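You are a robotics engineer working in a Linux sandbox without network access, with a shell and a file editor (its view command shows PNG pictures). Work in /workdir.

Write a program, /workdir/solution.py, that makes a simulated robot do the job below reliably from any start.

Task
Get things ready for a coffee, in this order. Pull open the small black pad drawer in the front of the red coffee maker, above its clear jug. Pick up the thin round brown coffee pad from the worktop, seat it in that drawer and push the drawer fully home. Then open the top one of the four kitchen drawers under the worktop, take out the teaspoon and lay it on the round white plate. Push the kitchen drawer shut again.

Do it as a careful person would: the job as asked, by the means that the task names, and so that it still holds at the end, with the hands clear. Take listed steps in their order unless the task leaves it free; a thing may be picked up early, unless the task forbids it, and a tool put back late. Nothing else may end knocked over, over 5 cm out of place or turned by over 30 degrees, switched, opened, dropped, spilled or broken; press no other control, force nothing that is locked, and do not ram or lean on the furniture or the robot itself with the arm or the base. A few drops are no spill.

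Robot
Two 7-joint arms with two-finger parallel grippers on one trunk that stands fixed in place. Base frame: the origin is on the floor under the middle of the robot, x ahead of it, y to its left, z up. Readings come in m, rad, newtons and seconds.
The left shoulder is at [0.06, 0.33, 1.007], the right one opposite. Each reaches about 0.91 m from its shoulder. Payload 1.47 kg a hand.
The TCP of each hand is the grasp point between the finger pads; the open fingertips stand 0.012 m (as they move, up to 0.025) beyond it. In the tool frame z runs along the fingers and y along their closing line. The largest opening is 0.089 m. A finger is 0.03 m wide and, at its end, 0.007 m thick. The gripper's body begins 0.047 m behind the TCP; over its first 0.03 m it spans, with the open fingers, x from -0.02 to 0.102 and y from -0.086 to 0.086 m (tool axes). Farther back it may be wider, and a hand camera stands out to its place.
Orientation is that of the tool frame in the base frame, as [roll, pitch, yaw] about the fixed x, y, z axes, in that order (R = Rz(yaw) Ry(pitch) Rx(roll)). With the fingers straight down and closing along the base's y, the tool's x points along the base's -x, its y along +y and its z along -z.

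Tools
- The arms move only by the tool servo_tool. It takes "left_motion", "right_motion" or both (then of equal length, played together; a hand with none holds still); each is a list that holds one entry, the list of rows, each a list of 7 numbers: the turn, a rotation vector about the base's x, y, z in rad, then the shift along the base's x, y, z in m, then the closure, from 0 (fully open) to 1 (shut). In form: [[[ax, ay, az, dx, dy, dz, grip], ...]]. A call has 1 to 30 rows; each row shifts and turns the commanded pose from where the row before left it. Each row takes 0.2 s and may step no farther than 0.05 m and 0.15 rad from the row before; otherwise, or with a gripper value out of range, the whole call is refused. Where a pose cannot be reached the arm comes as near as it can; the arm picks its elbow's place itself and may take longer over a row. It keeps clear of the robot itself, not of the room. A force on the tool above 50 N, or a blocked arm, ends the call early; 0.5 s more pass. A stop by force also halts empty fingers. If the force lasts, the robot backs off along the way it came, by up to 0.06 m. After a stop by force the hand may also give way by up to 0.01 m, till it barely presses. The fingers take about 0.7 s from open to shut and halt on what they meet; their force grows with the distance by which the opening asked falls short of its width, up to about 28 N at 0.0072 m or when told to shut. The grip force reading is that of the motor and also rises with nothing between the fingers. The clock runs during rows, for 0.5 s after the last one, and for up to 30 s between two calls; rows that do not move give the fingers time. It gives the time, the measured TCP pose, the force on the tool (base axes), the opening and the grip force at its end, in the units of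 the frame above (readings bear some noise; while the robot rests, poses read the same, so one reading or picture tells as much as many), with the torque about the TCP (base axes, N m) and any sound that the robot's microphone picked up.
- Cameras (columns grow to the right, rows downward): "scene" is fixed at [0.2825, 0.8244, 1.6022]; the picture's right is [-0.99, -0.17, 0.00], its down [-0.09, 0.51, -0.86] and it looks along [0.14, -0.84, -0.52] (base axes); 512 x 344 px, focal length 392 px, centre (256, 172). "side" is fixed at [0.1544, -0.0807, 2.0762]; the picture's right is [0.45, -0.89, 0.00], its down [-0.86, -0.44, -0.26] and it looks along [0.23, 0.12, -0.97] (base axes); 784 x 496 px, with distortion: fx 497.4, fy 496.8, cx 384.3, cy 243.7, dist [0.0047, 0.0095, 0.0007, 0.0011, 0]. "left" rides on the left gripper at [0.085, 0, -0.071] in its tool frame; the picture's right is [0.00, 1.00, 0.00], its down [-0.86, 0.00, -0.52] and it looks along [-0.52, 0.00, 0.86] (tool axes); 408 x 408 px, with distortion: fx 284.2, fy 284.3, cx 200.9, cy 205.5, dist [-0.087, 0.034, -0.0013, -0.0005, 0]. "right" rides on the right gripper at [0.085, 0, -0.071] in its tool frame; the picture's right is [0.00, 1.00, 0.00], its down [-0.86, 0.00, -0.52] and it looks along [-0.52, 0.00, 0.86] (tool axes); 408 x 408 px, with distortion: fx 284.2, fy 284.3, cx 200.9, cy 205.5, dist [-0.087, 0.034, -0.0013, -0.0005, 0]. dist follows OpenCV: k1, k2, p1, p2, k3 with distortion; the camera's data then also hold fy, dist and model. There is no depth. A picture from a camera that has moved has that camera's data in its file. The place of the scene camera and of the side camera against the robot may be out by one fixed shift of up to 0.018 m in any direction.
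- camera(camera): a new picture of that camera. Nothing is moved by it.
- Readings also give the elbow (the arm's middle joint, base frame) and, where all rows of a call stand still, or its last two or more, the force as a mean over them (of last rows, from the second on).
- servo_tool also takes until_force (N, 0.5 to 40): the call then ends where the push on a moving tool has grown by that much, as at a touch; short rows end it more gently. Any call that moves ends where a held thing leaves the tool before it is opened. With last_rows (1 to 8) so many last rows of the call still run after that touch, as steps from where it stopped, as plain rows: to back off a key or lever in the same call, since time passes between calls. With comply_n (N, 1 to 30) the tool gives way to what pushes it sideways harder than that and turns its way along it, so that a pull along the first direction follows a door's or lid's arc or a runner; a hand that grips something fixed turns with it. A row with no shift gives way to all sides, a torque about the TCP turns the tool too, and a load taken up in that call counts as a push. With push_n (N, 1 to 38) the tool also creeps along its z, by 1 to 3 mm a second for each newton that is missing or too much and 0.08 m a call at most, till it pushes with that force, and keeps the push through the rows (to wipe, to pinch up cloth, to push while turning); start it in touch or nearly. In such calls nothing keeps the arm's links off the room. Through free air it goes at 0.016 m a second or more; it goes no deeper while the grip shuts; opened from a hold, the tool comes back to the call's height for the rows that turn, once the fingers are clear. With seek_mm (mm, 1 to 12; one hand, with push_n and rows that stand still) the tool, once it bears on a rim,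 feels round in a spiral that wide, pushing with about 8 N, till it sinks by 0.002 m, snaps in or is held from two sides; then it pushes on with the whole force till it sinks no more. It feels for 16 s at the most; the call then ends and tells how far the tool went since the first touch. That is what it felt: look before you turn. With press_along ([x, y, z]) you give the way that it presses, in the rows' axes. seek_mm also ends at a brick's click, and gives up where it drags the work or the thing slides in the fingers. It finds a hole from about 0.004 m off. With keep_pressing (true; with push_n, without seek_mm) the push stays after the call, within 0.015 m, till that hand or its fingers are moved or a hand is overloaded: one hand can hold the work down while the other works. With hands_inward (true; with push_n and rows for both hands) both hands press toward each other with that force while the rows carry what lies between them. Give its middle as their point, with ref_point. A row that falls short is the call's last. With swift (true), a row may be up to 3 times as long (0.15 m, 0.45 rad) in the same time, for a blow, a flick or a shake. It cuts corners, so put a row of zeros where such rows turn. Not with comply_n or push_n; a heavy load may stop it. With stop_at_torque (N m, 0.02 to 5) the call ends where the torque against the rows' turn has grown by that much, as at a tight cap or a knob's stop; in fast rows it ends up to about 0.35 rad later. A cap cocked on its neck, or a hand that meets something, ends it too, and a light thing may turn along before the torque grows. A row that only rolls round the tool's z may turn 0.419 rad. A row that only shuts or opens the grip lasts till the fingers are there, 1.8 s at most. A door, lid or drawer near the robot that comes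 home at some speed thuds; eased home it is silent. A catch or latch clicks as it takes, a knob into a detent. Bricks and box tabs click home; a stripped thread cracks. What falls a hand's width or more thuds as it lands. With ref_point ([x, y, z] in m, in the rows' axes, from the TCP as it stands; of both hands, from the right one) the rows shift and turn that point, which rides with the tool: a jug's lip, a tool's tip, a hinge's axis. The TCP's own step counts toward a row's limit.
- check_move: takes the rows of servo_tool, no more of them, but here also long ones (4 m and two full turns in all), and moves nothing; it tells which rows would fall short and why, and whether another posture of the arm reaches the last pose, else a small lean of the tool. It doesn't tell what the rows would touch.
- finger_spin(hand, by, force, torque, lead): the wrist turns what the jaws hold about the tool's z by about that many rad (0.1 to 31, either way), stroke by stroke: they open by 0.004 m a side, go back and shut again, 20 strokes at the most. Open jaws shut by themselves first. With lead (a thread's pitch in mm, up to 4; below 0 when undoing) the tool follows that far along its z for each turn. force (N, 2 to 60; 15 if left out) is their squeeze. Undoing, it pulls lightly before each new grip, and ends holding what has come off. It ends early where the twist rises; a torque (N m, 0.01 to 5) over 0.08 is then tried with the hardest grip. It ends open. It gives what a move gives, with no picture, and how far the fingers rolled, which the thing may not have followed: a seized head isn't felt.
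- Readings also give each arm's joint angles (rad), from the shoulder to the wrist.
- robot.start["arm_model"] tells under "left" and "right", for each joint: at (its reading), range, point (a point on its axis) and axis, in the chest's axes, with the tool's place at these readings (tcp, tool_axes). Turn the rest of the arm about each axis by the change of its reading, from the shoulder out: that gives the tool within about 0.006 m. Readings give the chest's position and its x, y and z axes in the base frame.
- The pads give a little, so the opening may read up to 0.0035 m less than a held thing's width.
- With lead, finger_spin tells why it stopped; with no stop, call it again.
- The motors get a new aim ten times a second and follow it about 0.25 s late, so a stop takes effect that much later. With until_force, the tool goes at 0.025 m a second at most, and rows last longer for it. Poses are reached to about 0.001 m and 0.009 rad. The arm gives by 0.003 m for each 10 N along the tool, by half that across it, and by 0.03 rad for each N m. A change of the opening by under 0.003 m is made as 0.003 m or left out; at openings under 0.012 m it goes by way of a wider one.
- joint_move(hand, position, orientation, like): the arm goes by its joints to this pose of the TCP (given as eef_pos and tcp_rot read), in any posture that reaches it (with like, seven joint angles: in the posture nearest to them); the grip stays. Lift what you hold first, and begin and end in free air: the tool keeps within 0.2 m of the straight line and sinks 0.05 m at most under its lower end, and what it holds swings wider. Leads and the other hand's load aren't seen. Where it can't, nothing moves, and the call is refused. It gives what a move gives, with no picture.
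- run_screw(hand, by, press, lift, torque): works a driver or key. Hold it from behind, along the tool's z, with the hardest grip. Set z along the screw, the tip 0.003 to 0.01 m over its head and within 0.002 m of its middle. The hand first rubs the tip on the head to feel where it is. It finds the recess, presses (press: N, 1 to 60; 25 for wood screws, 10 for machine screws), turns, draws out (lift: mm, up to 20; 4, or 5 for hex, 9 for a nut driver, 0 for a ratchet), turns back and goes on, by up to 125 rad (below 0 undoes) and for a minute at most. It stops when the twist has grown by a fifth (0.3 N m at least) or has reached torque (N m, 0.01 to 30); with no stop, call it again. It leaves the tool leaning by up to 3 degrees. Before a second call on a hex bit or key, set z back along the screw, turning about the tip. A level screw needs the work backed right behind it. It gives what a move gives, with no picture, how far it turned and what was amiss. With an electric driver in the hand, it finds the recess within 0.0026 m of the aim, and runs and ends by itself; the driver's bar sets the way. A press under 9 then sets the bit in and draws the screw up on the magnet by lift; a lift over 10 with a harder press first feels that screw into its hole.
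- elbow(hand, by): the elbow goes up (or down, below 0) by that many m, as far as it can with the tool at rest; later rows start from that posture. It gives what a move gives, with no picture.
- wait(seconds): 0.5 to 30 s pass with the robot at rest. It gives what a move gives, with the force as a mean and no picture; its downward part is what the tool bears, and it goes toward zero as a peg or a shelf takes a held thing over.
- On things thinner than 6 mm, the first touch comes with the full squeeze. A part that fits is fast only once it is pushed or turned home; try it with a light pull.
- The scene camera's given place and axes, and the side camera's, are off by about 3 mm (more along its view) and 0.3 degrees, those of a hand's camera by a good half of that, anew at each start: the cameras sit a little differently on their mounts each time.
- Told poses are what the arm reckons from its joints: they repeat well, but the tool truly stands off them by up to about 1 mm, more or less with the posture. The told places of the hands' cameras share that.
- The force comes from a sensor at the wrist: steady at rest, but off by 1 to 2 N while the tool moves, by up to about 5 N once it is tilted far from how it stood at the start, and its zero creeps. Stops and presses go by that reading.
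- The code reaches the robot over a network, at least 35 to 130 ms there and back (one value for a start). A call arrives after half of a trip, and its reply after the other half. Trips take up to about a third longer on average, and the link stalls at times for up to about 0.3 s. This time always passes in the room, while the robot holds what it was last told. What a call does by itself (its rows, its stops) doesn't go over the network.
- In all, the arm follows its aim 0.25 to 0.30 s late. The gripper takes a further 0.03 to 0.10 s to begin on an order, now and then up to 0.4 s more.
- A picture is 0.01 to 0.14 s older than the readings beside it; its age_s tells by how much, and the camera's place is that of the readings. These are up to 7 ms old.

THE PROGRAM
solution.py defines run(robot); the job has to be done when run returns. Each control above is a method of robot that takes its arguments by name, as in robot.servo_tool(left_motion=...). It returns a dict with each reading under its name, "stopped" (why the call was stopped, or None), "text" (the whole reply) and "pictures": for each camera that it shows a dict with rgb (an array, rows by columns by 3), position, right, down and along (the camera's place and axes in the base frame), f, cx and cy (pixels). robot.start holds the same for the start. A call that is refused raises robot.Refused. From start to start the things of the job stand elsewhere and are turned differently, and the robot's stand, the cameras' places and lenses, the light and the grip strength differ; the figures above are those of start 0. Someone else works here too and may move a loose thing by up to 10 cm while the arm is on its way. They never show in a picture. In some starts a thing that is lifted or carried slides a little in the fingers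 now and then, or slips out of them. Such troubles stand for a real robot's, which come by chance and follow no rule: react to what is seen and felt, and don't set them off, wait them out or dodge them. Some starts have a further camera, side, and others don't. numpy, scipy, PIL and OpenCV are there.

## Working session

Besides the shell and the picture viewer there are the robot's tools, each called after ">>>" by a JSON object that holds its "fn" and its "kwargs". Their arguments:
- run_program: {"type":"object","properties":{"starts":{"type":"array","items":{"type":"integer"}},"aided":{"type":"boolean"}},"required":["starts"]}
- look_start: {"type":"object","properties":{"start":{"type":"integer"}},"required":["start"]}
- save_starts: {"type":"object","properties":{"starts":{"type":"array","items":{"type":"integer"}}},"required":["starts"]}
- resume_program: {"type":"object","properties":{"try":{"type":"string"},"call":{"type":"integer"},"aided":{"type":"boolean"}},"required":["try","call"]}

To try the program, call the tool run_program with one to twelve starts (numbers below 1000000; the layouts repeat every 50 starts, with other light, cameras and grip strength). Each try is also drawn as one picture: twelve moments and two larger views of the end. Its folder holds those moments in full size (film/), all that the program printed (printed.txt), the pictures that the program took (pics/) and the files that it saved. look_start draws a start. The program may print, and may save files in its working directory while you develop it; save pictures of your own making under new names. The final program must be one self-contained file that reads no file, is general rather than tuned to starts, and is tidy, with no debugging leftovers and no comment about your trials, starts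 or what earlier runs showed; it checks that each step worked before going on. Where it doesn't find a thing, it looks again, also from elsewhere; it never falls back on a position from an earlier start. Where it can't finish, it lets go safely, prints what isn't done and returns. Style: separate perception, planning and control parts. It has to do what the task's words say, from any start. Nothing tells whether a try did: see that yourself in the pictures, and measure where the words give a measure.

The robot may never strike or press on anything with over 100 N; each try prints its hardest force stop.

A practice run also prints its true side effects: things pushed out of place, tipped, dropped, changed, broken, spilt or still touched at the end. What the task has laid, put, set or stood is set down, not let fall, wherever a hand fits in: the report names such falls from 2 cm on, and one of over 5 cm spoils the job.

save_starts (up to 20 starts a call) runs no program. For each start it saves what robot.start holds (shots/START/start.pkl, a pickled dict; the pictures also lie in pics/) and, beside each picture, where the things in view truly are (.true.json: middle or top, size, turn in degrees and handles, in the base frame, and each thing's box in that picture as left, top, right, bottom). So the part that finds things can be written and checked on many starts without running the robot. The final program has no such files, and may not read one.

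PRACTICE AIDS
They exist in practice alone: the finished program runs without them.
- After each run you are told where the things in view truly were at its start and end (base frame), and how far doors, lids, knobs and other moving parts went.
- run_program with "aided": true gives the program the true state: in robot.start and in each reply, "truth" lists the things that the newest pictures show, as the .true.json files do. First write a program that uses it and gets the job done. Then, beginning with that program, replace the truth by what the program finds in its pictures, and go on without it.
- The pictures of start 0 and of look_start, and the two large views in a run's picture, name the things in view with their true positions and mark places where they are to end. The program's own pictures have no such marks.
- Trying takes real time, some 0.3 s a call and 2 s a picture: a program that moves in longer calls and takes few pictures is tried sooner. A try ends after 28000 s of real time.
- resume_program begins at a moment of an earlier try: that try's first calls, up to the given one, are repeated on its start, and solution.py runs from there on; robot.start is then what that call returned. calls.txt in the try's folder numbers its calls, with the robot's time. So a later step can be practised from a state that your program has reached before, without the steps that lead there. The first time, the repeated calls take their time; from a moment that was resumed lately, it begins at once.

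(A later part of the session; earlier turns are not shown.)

View /workdir/runs/040_start113/film.png

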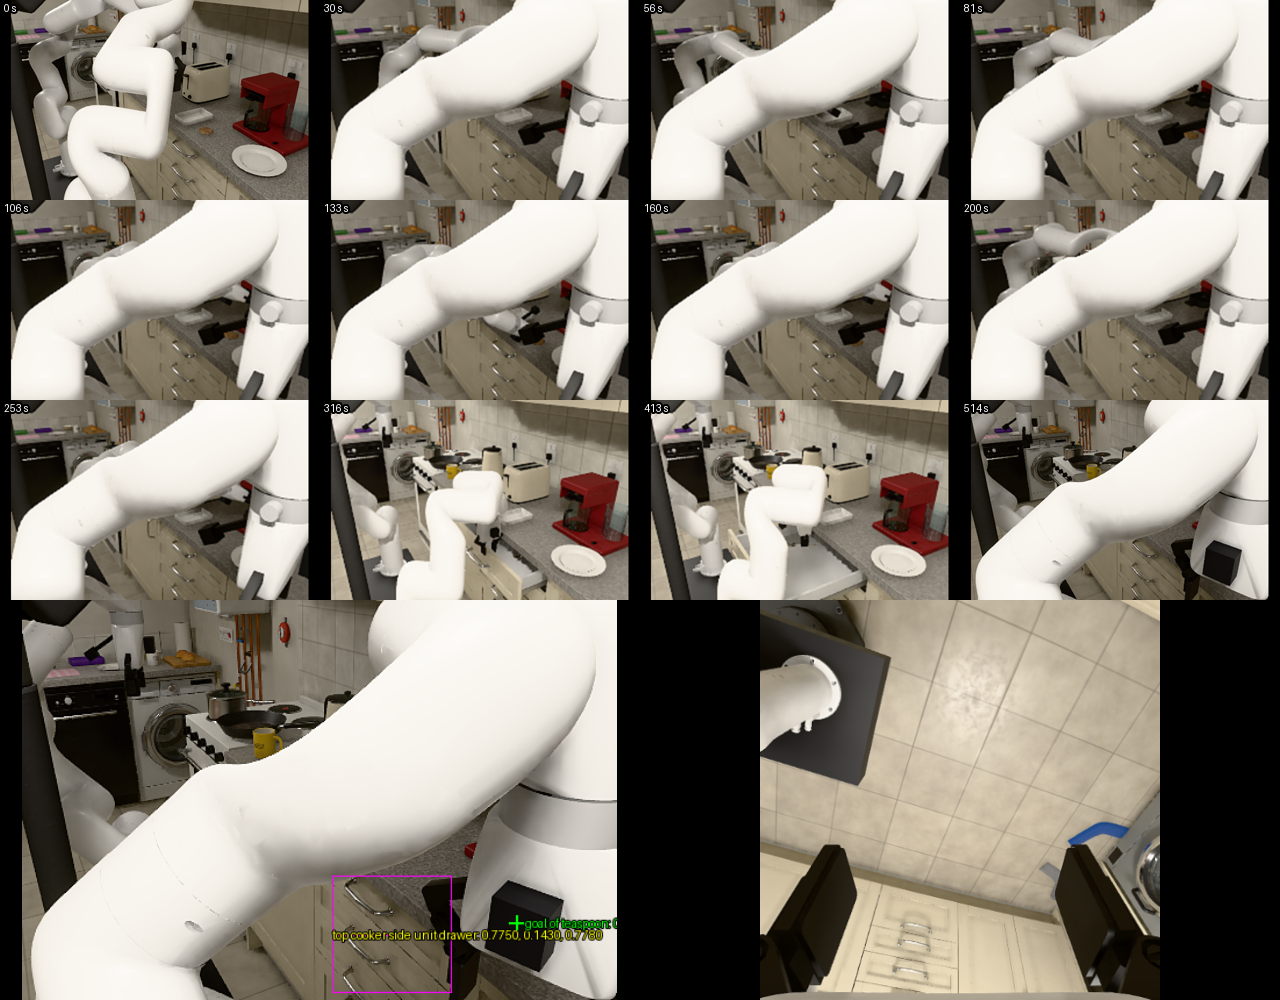

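>>> {"fn": "run_program", "kwargs": {"starts": [121,122,123,124,125,126,127,128,129,130,131,132], "aided": true}}

```text
start 121: the program ran to its end; ended at 379 s after 230 calls; force stops 0; side effects: none; picture: runs/041_start121/film.png
truly, at the start (base frame, m): coffee maker pad drawer middle [0.714, -0.05, 1.09], slid to -0.0 (shut 0.0, open 0.115); coffee pad middle [0.572, 0.067, 0.915], turned 26.0 degrees; coffee basket top [0.725, -0.05, 1.083], turned -90.0 degrees; top cooker side unit drawer middle [0.675, 0.143, 0.778], slid to 0.0 (shut 0.0, open 0.475); plate 2h top [0.501, -0.199, 0.915], turned 91.0 degrees; coffee pad dish middle [0.55, 0.2, 0.922], turned -90.0 degrees; plate middle [0.501, -0.199, 0.921], turned 91.0 degrees
truly, at the end (base frame, m): coffee maker pad drawer middle [0.713, -0.052, 1.09], slid to 0.0 (shut 0.0, open 0.115); coffee pad middle [0.724, -0.053, 1.089], turned 29.0 degrees; top cooker side unit drawer middle [0.675, 0.143, 0.778], slid to 0.0 (shut 0.0, open 0.475); teaspoon middle [0.496, -0.197, 0.926], turned -36.0 degrees; plate 2h top [0.501, -0.199, 0.915], turned 91.0 degrees
truly, parts that move: coffee maker pad drawer slides from 0 (shut) to 115 (open) mm: -0 at the start, -0 to 109.6 on the way, 0 at the end; top cooker side unit drawer slides from 0 (shut) to 475 (open) mm: 0 at the start, 0 to 298.1 on the way, 0 at the end; coffee maker switch turns from -10 (shut) to 10 (open) degrees: -10 at the start, -10 to -10 on the way, -10 at the end; toaster browning dial turns from 0 (shut) to 250 (open) degrees: 100 at the start, 100 to 100 on the way, 100 at the end; toaster lever slides from 0 (shut) to 76 (open) mm: -0 at the start, -0 to -0 on the way, -0 at the end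; coffee maker socket switch turns from -10 (shut) to 10 (open) degrees: 10 at the start, 10 to 10 on the way, 10 at the end; second cooker side unit drawer slides from 0 (shut) to 475 (open) mm: 0 at the start, 0 to 0 on the way, 0 at the end; kettle lid turns from 0 (shut) to 82 (open) degrees: -0 at the start, -0 to -0 on the way, -0 at the end
Trying to seat the coffee pad in its drawer: the pad is no longer where it was.
undone []

start 122: the program ran to its end; ended at 398 s after 220 calls; force stops 0; side effects: none; picture: runs/041_start122/film.png
truly, at the start (base frame, m): coffee maker pad drawer middle [0.714, -0.1, 1.09], slid to -0.0 (shut 0.0, open 0.115); coffee pad middle [0.53, 0.027, 0.915], turned 170.0 degrees; coffee basket top [0.725, -0.1, 1.083], turned -90.0 degrees; top cooker side unit drawer middle [0.675, 0.093, 0.778], slid to 0.0 (shut 0.0, open 0.475); plate 2h top [0.512, -0.17, 0.915], turned -179.0 degrees; coffee pad dish middle [0.55, 0.15, 0.922], turned -90.0 degrees; plate middle [0.512, -0.17, 0.921], turned -179.0 degrees
truly, at the end (base frame, m): coffee maker pad drawer middle [0.713, -0.099, 1.09], slid to 0.0 (shut 0.0, open 0.115); coffee pad middle [0.723, -0.1, 1.089], turned -145.0 degrees; coffee basket top [0.725, -0.099, 1.083], turned -90.0 degrees; top cooker side unit drawer middle [0.675, 0.093, 0.778], slid to 0.0 (shut 0.0, open 0.475); teaspoon middle [0.502, -0.172, 0.926], turned 71.0 degrees; plate 2h top [0.512, -0.17, 0.915], turned -179.0 degrees
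truly, parts that move: coffee maker pad drawer slides from 0 (shut) to 115 (open) mm: -0 at the start, -0 to 111.4 on the way, 0 at the end; top cooker side unit drawer slides from 0 (shut) to 475 (open) mm: 0 at the start, 0 to 298.9 on the way, 0 at the end; egg boiler switch turns from -10 (shut) to 10 (open) degrees: -10 at the start, -10 to -10 on the way, -10 at the end; coffee maker switch turns from -10 (shut) to 10 (open) degrees: -10 at the start, -10 to -10 on the way, -10 at the end; coffee maker socket switch turns from -10 (shut) to 10 (open) degrees: 10 at the start, 10 to 10 on the way, 10 at the end; toaster browning dial turns from 0 (shut) to 250 (open) degrees: 100 at the start, 100 to 100 on the way, 100 at the end; second cooker side unit drawer slides from 0 (shut) to 475 (open) mm: 0 at the start, 0 to 0 on the way, 0 at the end; toaster lever slides from 0 (shut) to 76 (open) mm: -0 at the start, -0 to -0 on the way, -0 at the end
undone []

start 123: the program ran to its end; ended at 368 s after 213 calls; force stops 0; side effects: none; picture: runs/041_start123/film.png
truly, at the start (base frame, m): coffee maker pad drawer middle [0.914, 0.0, 1.09], slid to -0.0 (shut 0.0, open 0.115); coffee pad middle [0.782, 0.127, 0.915], turned -131.0 degrees; top cooker side unit drawer middle [0.875, 0.193, 0.778], slid to 0.0 (shut 0.0, open 0.475); plate 2h top [0.75, -0.17, 0.915], turned 0.0 degrees
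truly, at the end (base frame, m): coffee maker pad drawer middle [0.913, 0.0, 1.09], slid to 0.0 (shut 0.0, open 0.115); coffee pad middle [0.925, 0.002, 1.089], turned -153.0 degrees; top cooker side unit drawer middle [0.875, 0.193, 0.778], slid to 0.0 (shut 0.0, open 0.475); teaspoon middle [0.749, -0.168, 0.927], turned -126.0 degrees; plate 2h top [0.75, -0.17, 0.915], turned 0.0 degrees
truly, parts that move: coffee maker pad drawer slides from 0 (shut) to 115 (open) mm: -0 at the start, -0 to 111.2 on the way, 0 at the end; top cooker side unit drawer slides from 0 (shut) to 475 (open) mm: 0 at the start, 0 to 420.2 on the way, 0 at the end; coffee maker switch turns from -10 (shut) to 10 (open) degrees: -10 at the start, -10 to -10 on the way, -10 at the end; coffee maker socket switch turns from -10 (shut) to 10 (open) degrees: 10 at the start, 10 to 10 on the way, 10 at the end; toaster browning dial turns from 0 (shut) to 250 (open) degrees: 100 at the start, 100 to 100 on the way, 100 at the end; toaster lever slides from 0 (shut) to 76 (open) mm: -0 at the start, -0 to -0 on the way, -0 at the end; second cooker side unit drawer slides from 0 (shut) to 475 (open) mm: 0 at the start, 0 to 0 on the way, 0 at the end; third cooker side unit drawer slides from 0 (shut) to 475 (open) mm: 0 at the start, 0 to 0 on the way, 0 at the end
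undone []

start 124: the program ran to its end; ended at 421 s after 239 calls; force stops 0; side effects: none; picture: runs/041_start124/film.png
truly, at the start (base frame, m): coffee maker pad drawer middle [0.764, -0.1, 1.09], slid to -0.0 (shut 0.0, open 0.115); coffee pad middle [0.569, 0.023, 0.915], turned -34.0 degrees; coffee basket top [0.775, -0.1, 1.083], turned -90.0 degrees; top cooker side unit drawer middle [0.725, 0.093, 0.778], slid to 0.0 (shut 0.0, open 0.475); plate 2h top [0.556, -0.293, 0.915], turned 84.0 degrees
truly, at the end (base frame, m): coffee maker pad drawer middle [0.764, -0.099, 1.09], slid to 0.0 (shut 0.0, open 0.115); coffee pad middle [0.775, -0.101, 1.089], turned -34.0 degrees; top cooker side unit drawer middle [0.725, 0.093, 0.778], slid to 0.0 (shut 0.0, open 0.475); teaspoon middle [0.546, -0.297, 0.927], turned -61.0 degrees; plate 2h top [0.556, -0.293, 0.915], turned 84.0 degrees
truly, parts that move: coffee maker pad drawer slides from 0 (shut) to 115 (open) mm: -0 at the start, -0 to 109.7 on the way, 0 at the end; top cooker side unit drawer slides from 0 (shut) to 475 (open) mm: 0 at the start, 0 to 347.9 on the way, 0 at the end; egg boiler switch turns from -10 (shut) to 10 (open) degrees: -10 at the start, -10 to -10 on the way, -10 at the end; coffee maker switch turns from -10 (shut) to 10 (open) degrees: -10 at the start, -10 to -10 on the way, -10 at the end; coffee maker socket switch turns from -10 (shut) to 10 (open) degrees: 10 at the start, 10 to 10 on the way, 10 at the end; toaster browning dial turns from 0 (shut) to 250 (open) degrees: 100 at the start, 100 to 100 on the way, 100 at the end; toaster cancel button slides from 0 (shut) to 2 (open) mm: -0 at the start, -0 to -0 on the way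, -0 at the end; second cooker side unit drawer slides from 0 (shut) to 475 (open) mm: 0 at the start, 0 to 0 on the way, 0 at the end
undone []

start 125: the program ran to its end; ended at 387 s after 222 calls; force stops 0; side effects: none; picture: runs/041_start125/film.png
truly, at the start (base frame, m): coffee maker pad drawer middle [0.714, 0.0, 1.09], slid to -0.0 (shut 0.0, open 0.115); coffee pad middle [0.527, 0.114, 0.915], turned -143.0 degrees; coffee basket top [0.725, 0.0, 1.083], turned -90.0 degrees; top cooker side unit drawer middle [0.675, 0.193, 0.778], slid to 0.0 (shut 0.0, open 0.475); plate 2h top [0.506, -0.22, 0.915], turned 83.0 degrees; plate middle [0.506, -0.22, 0.921], turned 83.0 degrees
truly, at the end (base frame, m): coffee maker pad drawer middle [0.714, 0.0, 1.09], slid to 0.0 (shut 0.0, open 0.115); coffee pad middle [0.727, 0.002, 1.089], turned -144.0 degrees; top cooker side unit drawer middle [0.675, 0.193, 0.778], slid to 0.0 (shut 0.0, open 0.475); teaspoon middle [0.514, -0.218, 0.926], turned -115.0 degrees; plate 2h top [0.506, -0.22, 0.915], turned 83.0 degrees
truly, parts that move: coffee maker pad drawer slides from 0 (shut) to 115 (open) mm: -0 at the start, -0 to 110.1 on the way, 0 at the end; top cooker side unit drawer slides from 0 (shut) to 475 (open) mm: 0 at the start, 0 to 299.7 on the way, 0 at the end; egg boiler switch turns from -10 (shut) to 10 (open) degrees: -10 at the start, -10 to -10 on the way, -10 at the end; coffee maker switch turns from -10 (shut) to 10 (open) degrees: -10 at the start, -10 to -10 on the way, -10 at the end; toaster browning dial turns from 0 (shut) to 250 (open) degrees: 100 at the start, 100 to 100 on the way, 100 at the end; toaster lever slides from 0 (shut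) to 76 (open) mm: -0 at the start, -0 to -0 on the way, -0 at the end; coffee maker socket switch turns from -10 (shut) to 10 (open) degrees: 10 at the start, 10 to 10 on the way, 10 at the end; second cooker side unit drawer slides from 0 (shut) to 475 (open) mm: 0 at the start, 0 to 0 on the way, 0 at the end
undone []

start 126: the program ran to its end; ended at 368 s after 226 calls; force stops 0; side effects: none; picture: runs/041_start126/film.png
truly, at the start (base frame, m): coffee maker pad drawer middle [0.764, -0.1, 1.09], slid to -0.0 (shut 0.0, open 0.115); coffee pad middle [0.697, 0.04, 0.915], turned 103.0 degrees; coffee basket top [0.775, -0.1, 1.083], turned -90.0 degrees; top cooker side unit drawer middle [0.725, 0.093, 0.778], slid to 0.0 (shut 0.0, open 0.475); plate 2h top [0.6, -0.27, 0.915], turned 0.0 degrees
truly, at the end (base frame, m): coffee maker pad drawer middle [0.763, -0.101, 1.09], slid to 0.0 (shut 0.0, open 0.115); coffee pad middle [0.776, -0.097, 1.089], turned 101.0 degrees; top cooker side unit drawer middle [0.725, 0.093, 0.778], slid to 0.0 (shut 0.0, open 0.475); teaspoon middle [0.601, -0.269, 0.927], turned -29.0 degrees; plate 2h top [0.6, -0.27, 0.915], turned 0.0 degrees
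truly, parts that move: coffee maker pad drawer slides from 0 (shut) to 115 (open) mm: -0 at the start, -0 to 111.1 on the way, 0 at the end; top cooker side unit drawer slides from 0 (shut) to 475 (open) mm: 0 at the start, 0 to 350.9 on the way, 0 at the end; egg boiler switch turns from -10 (shut) to 10 (open) degrees: -10 at the start, -10 to -10 on the way, -10 at the end; coffee maker switch turns from -10 (shut) to 10 (open) degrees: -10 at the start, -10 to -10 on the way, -10 at the end; coffee maker socket switch turns from -10 (shut) to 10 (open) degrees: 10 at the start, 10 to 10 on the way, 10 at the end; toaster browning dial turns from 0 (shut) to 250 (open) degrees: 100 at the start, 100 to 100 on the way, 100 at the end; toaster lever slides from 0 (shut) to 76 (open) mm: -0 at the start, -0 to -0 on the way, -0 at the end; second cooker side unit drawer slides from 0 (shut) to 475 (open) mm: 0 at the start, 0 to 0 on the way, 0 at the end
Trying to seat the coffee pad in its drawer: the pad is no longer where it was.
undone []

start 127: the program ran to its end; ended at 402 s after 232 calls; force stops 0; side effects: none; picture: runs/041_start127/film.png
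truly, at the start (base frame, m): coffee maker pad drawer middle [0.714, -0.05, 1.09], slid to -0.0 (shut 0.0, open 0.115); coffee pad middle [0.474, 0.069, 0.915], turned 70.0 degrees; coffee basket top [0.725, -0.05, 1.083], turned -90.0 degrees; top cooker side unit drawer middle [0.675, 0.143, 0.778], slid to 0.0 (shut 0.0, open 0.475); plate 2h top [0.526, -0.144, 0.915], turned -6.0 degrees; coffee pad dish middle [0.55, 0.2, 0.922], turned -90.0 degrees; plate middle [0.526, -0.144, 0.921], turned -6.0 degrees
truly, at the end (base frame, m): coffee maker pad drawer middle [0.714, -0.05, 1.09], slid to 0.0 (shut 0.0, open 0.115); coffee pad middle [0.723, -0.051, 1.089], turned 69.0 degrees; top cooker side unit drawer middle [0.675, 0.143, 0.778], slid to 0.0 (shut 0.0, open 0.475); teaspoon middle [0.526, -0.151, 0.926], turned 113.0 degrees; plate 2h top [0.526, -0.144, 0.915], turned -6.0 degrees
truly, parts that move: coffee maker pad drawer slides from 0 (shut) to 115 (open) mm: -0 at the start, -0 to 111.5 on the way, 0 at the end; top cooker side unit drawer slides from 0 (shut) to 475 (open) mm: 0 at the start, 0 to 299.8 on the way, 0 at the end; coffee maker switch turns from -10 (shut) to 10 (open) degrees: -10 at the start, -10 to -10 on the way, -10 at the end; toaster browning dial turns from 0 (shut) to 250 (open) degrees: 100 at the start, 100 to 100 on the way, 100 at the end; toaster lever slides from 0 (shut) to 76 (open) mm: -0 at the start, -0 to -0 on the way, -0 at the end; toaster cancel button slides from 0 (shut) to 2 (open) mm: -0 at the start, -0 to -0 on the way, -0 at the end; coffee maker socket switch turns from -10 (shut) to 10 (open) degrees: 10 at the start, 10 to 10 on the way, 10 at the end; second cooker side unit drawer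 slides from 0 (shut) to 475 (open) mm: 0 at the start, 0 to 0 on the way, 0 at the end
undone []

start 128: the program ran to its end; ended at 363 s after 218 calls; force stops 0; side effects: none; picture: runs/041_start128/film.png
truly, at the start (base frame, m): coffee maker pad drawer middle [0.714, 0.0, 1.09], slid to -0.0 (shut 0.0, open 0.115); coffee pad middle [0.463, 0.114, 0.915], turned 134.0 degrees; top cooker side unit drawer middle [0.675, 0.193, 0.778], slid to 0.0 (shut 0.0, open 0.475); plate 2h top [0.55, -0.17, 0.915], turned 0.0 degrees; tongs middle [0.495, -0.625, 0.925], turned 95.0 degrees; coffee pad dish middle [0.55, 0.25, 0.922], turned -90.0 degrees
truly, at the end (base frame, m): coffee maker pad drawer middle [0.713, 0.001, 1.09], slid to 0.0 (shut 0.0, open 0.115); coffee pad middle [0.721, 0.001, 1.089], turned 135.0 degrees; top cooker side unit drawer middle [0.675, 0.193, 0.778], slid to 0.0 (shut 0.0, open 0.475); teaspoon middle [0.55, -0.166, 0.926], turned 180.0 degrees; plate 2h top [0.548, -0.17, 0.915], turned 1.0 degrees
truly, parts that move: coffee maker pad drawer slides from 0 (shut) to 115 (open) mm: -0 at the start, -0 to 110 on the way, 0 at the end; top cooker side unit drawer slides from 0 (shut) to 475 (open) mm: 0 at the start, 0 to 301.3 on the way, 0 at the end; toaster lever slides from 0 (shut) to 76 (open) mm: -0 at the start, -0 to -0 on the way, -0 at the end; toaster browning dial turns from 0 (shut) to 250 (open) degrees: 100 at the start, 100 to 100 on the way, 100 at the end; coffee maker switch turns from -10 (shut) to 10 (open) degrees: -10 at the start, -10 to -10 on the way, -10 at the end; coffee maker socket switch turns from -10 (shut) to 10 (open) degrees: 10 at the start, 10 to 10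 on the way, 10 at the end; second cooker side unit drawer slides from 0 (shut) to 475 (open) mm: 0 at the start, 0 to 0 on the way, 0 at the end; egg boiler switch turns from -10 (shut) to 10 (open) degrees: -10 at the start, -10 to -10 on the way, -10 at the end
undone []

start 129: the program ran to its end; ended at 406 s after 230 calls; force stops 0; side effects: none; picture: runs/041_start129/film.png
truly, at the start (base frame, m): coffee maker pad drawer middle [0.714, -0.1, 1.09], slid to -0.0 (shut 0.0, open 0.115); coffee pad middle [0.489, 0.014, 0.915], turned -63.0 degrees; coffee basket top [0.725, -0.1, 1.083], turned -90.0 degrees; top cooker side unit drawer middle [0.675, 0.093, 0.778], slid to 0.0 (shut 0.0, open 0.475); plate 2h top [0.508, -0.325, 0.915], turned 89.0 degrees; coffee pad dish middle [0.55, 0.15, 0.922], turned -90.0 degrees
truly, at the end (base frame, m): coffee maker pad drawer middle [0.714, -0.098, 1.09], slid to 0.0 (shut 0.0, open 0.115); coffee pad middle [0.726, -0.099, 1.089], turned -64.0 degrees; top cooker side unit drawer middle [0.675, 0.093, 0.778], slid to 0.0 (shut 0.0, open 0.475); teaspoon middle [0.513, -0.33, 0.927], turned 53.0 degrees; plate 2h top [0.508, -0.325, 0.915], turned 89.0 degrees
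truly, parts that move: coffee maker pad drawer slides from 0 (shut) to 115 (open) mm: -0 at the start, -0 to 110.9 on the way, 0 at the end; top cooker side unit drawer slides from 0 (shut) to 475 (open) mm: 0 at the start, 0 to 299.1 on the way, 0 at the end; egg boiler switch turns from -10 (shut) to 10 (open) degrees: -10 at the start, -10 to -10 on the way, -10 at the end; coffee maker switch turns from -10 (shut) to 10 (open) degrees: -10 at the start, -10 to -10 on the way, -10 at the end; coffee maker socket switch turns from -10 (shut) to 10 (open) degrees: 10 at the start, 10 to 10 on the way, 10 at the end; toaster browning dial turns from 0 (shut) to 250 (open) degrees: 100 at the start, 100 to 100 on the way, 100 at the end; toaster cancel button slides from 0 (shut) to 2 (open) mm: -0 at the start, -0 to -0 on the way, -0 at the end; second cooker side unit drawer slides from 0 (shut) to 475 (open) mm: 0 at the start, 0 to 0 on the way, 0 at the end
undone []

start 130: the program ran to its end; ended at 416 s after 244 calls; force stops 0; side effects: none; picture: runs/041_start130/film.png
truly, at the start (base frame, m): coffee maker pad drawer middle [0.714, -0.05, 1.09], slid to -0.0 (shut 0.0, open 0.115); coffee pad middle [0.536, 0.066, 0.915], turned 84.0 degrees; coffee basket top [0.725, -0.05, 1.083], turned -90.0 degrees; top cooker side unit drawer middle [0.675, 0.143, 0.778], slid to 0.0 (shut 0.0, open 0.475); plate 2h top [0.55, -0.22, 0.915], turned 0.0 degrees; tongs middle [0.495, -0.675, 0.925], turned 95.0 degrees
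truly, at the end (base frame, m): coffee maker pad drawer middle [0.714, -0.05, 1.09], slid to 0.0 (shut 0.0, open 0.115); coffee pad middle [0.724, -0.049, 1.089], turned 83.0 degrees; top cooker side unit drawer middle [0.675, 0.143, 0.778], slid to 0.0 (shut 0.0, open 0.475); teaspoon middle [0.539, -0.22, 0.927], turned -88.0 degrees; plate 2h top [0.549, -0.22, 0.915], turned 0.0 degrees
truly, parts that move: coffee maker pad drawer slides from 0 (shut) to 115 (open) mm: -0 at the start, -0 to 109.8 on the way, 0 at the end; top cooker side unit drawer slides from 0 (shut) to 475 (open) mm: 0 at the start, 0 to 298.1 on the way, 0 at the end; egg boiler switch turns from -10 (shut) to 10 (open) degrees: -10 at the start, -10 to -10 on the way, -10 at the end; coffee maker switch turns from -10 (shut) to 10 (open) degrees: -10 at the start, -10 to -10 on the way, -10 at the end; toaster browning dial turns from 0 (shut) to 250 (open) degrees: 100 at the start, 100 to 100 on the way, 100 at the end; toaster lever slides from 0 (shut) to 76 (open) mm: -0 at the start, -0 to -0 on the way, -0 at the end; coffee maker socket switch turns from -10 (shut) to 10 (open) degrees: 10 at the start, 10 to 10 on the way, 10 at the end; second cooker side unit drawer slides from 0 (shut) to 475 (open) mm: 0 at the start, 0 to 0 on the way, 0 at the end
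undone []

start 131: the program ran to its end; ended at 361 s after 206 calls; force stops 0; side effects: none; picture: runs/041_start131/film.png
truly, at the start (base frame, m): coffee maker pad drawer middle [0.764, -0.1, 1.09], slid to -0.0 (shut 0.0, open 0.115); coffee pad middle [0.621, 0.003, 0.915], turned -17.0 degrees; coffee basket top [0.775, -0.1, 1.083], turned -90.0 degrees; top cooker side unit drawer middle [0.725, 0.093, 0.778], slid to 0.0 (shut 0.0, open 0.475); plate 2h top [0.6, -0.27, 0.915], turned 0.0 degrees; plate middle [0.6, -0.27, 0.921], turned 0.0 degrees
truly, at the end (base frame, m): coffee maker pad drawer middle [0.764, -0.099, 1.09], slid to 0.0 (shut 0.0, open 0.115); coffee pad middle [0.776, -0.1, 1.089], turned -17.0 degrees; top cooker side unit drawer middle [0.725, 0.093, 0.778], slid to 0.0 (shut 0.0, open 0.475); teaspoon middle [0.597, -0.267, 0.926], turned -20.0 degrees; plate 2h top [0.6, -0.27, 0.915], turned 0.0 degrees
truly, parts that move: coffee maker pad drawer slides from 0 (shut) to 115 (open) mm: -0 at the start, -0 to 110.7 on the way, 0 at the end; top cooker side unit drawer slides from 0 (shut) to 475 (open) mm: 0 at the start, 0 to 350.3 on the way, 0 at the end; egg boiler switch turns from -10 (shut) to 10 (open) degrees: -10 at the start, -10 to -10 on the way, -10 at the end; coffee maker switch turns from -10 (shut) to 10 (open) degrees: -10 at the start, -10 to -10 on the way, -10 at the end; coffee maker socket switch turns from -10 (shut) to 10 (open) degrees: 10 at the start, 10 to 10 on the way, 10 at the end; toaster browning dial turns from 0 (shut) to 250 (open) degrees: 100 at the start, 100 to 100 on the way, 100 at the end; toaster cancel button slides from 0 (shut) to 2 (open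) mm: -0 at the start, -0 to -0 on the way, -0 at the end; toaster lever slides from 0 (shut) to 76 (open) mm: -0 at the start, -0 to -0 on the way, -0 at the end
undone []

start 132: the program ran to its end; ended at 209 s after 149 calls; force stops 0; side effects: none; picture: runs/041_start132/film.png
truly, at the start (base frame, m): coffee maker pad drawer middle [0.505, -0.575, 1.09], slid to -0.0 (shut 0.0, open 0.115); coffee pad middle [0.482, -0.361, 0.915], turned -49.0 degrees; top cooker side unit drawer middle [0.614, -0.412, 0.778], slid to 0.0 (shut 0.0, open 0.475); plate 2h top [0.269, -0.58, 0.915], turned -45.0 degrees; plate middle [0.269, -0.58, 0.921], turned -45.0 degrees; coffee maker switch middle [0.379, -0.647, 0.943], turned to -10.0 degrees (shut -10.0, open 10.0); egg boiler switch middle [0.13, -0.854, 0.943], turned to -10.0 degrees (shut -10.0, open 10.0); egg boiler lid middle [0.198, -0.933, 1.023], turned -135.0 degrees; coffee maker tank middle [0.457, -0.723, 1.01], turned -135.0 degrees
truly, at the end (base frame, m): coffee maker pad drawer middle [0.505, -0.575, 1.09], slid to 0.0 (shut 0.0, open 0.115); coffee pad middle [0.514, -0.582, 1.089], turned 17.0 degrees; top cooker side unit drawer middle [0.614, -0.412, 0.778], slid to 0.0 (shut 0.0, open 0.475); plate 2h top [0.269, -0.58, 0.915], turned -45.0 degrees; plate middle [0.269, -0.58, 0.921], turned -45.0 degrees; coffee maker switch middle [0.379, -0.647, 0.943], turned to -10.0 degrees (shut -10.0, open 10.0); egg boiler switch middle [0.13, -0.854, 0.943], turned to -10.0 degrees (shut -10.0, open 10.0); egg boiler lid middle [0.198, -0.933, 1.023], turned -135.0 degrees; coffee maker tank middle [0.458, -0.723, 1.01], turned -135.0 degrees; coffee jug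 middle [0.498, -0.568, 0.992], turned -135.0 degrees
truly, parts that move: coffee maker pad drawer slides from 0 (shut) to 115 (open) mm: -0 at the start, -0 to 112.1 on the way, 0 at the end; top cooker side unit drawer slides from 0 (shut) to 475 (open) mm: 0 at the start, 0 to 140.8 on the way, 0 at the end; coffee maker switch turns from -10 (shut) to 10 (open) degrees: -10 at the start, -10 to -10 on the way, -10 at the end; egg boiler switch turns from -10 (shut) to 10 (open) degrees: -10 at the start, -10 to -10 on the way, -10 at the end; coffee maker socket switch turns from -10 (shut) to 10 (open) degrees: 10 at the start, 10 to 10 on the way, 10 at the end; toaster browning dial turns from 0 (shut) to 250 (open) degrees: 100 at the start, 100 to 100 on the way, 100 at the end; toaster cancel button slides from 0 (shut) to 2 (open) mm: -0 at the start, -0 to -0 on the way, -0 at the end; toaster lever slides from 0 (shut) to 76 (open) mm: -0 at the start, -0 to -0 on the way, -0 at the end
Trying to seat the coffee pad in its drawer: the pad did not get to the drawer.
Trying to lay the teaspoon on the plate: the drawer meets the robot's stand before a hand fits in.
undone ['lay the teaspoon on the plate']
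```

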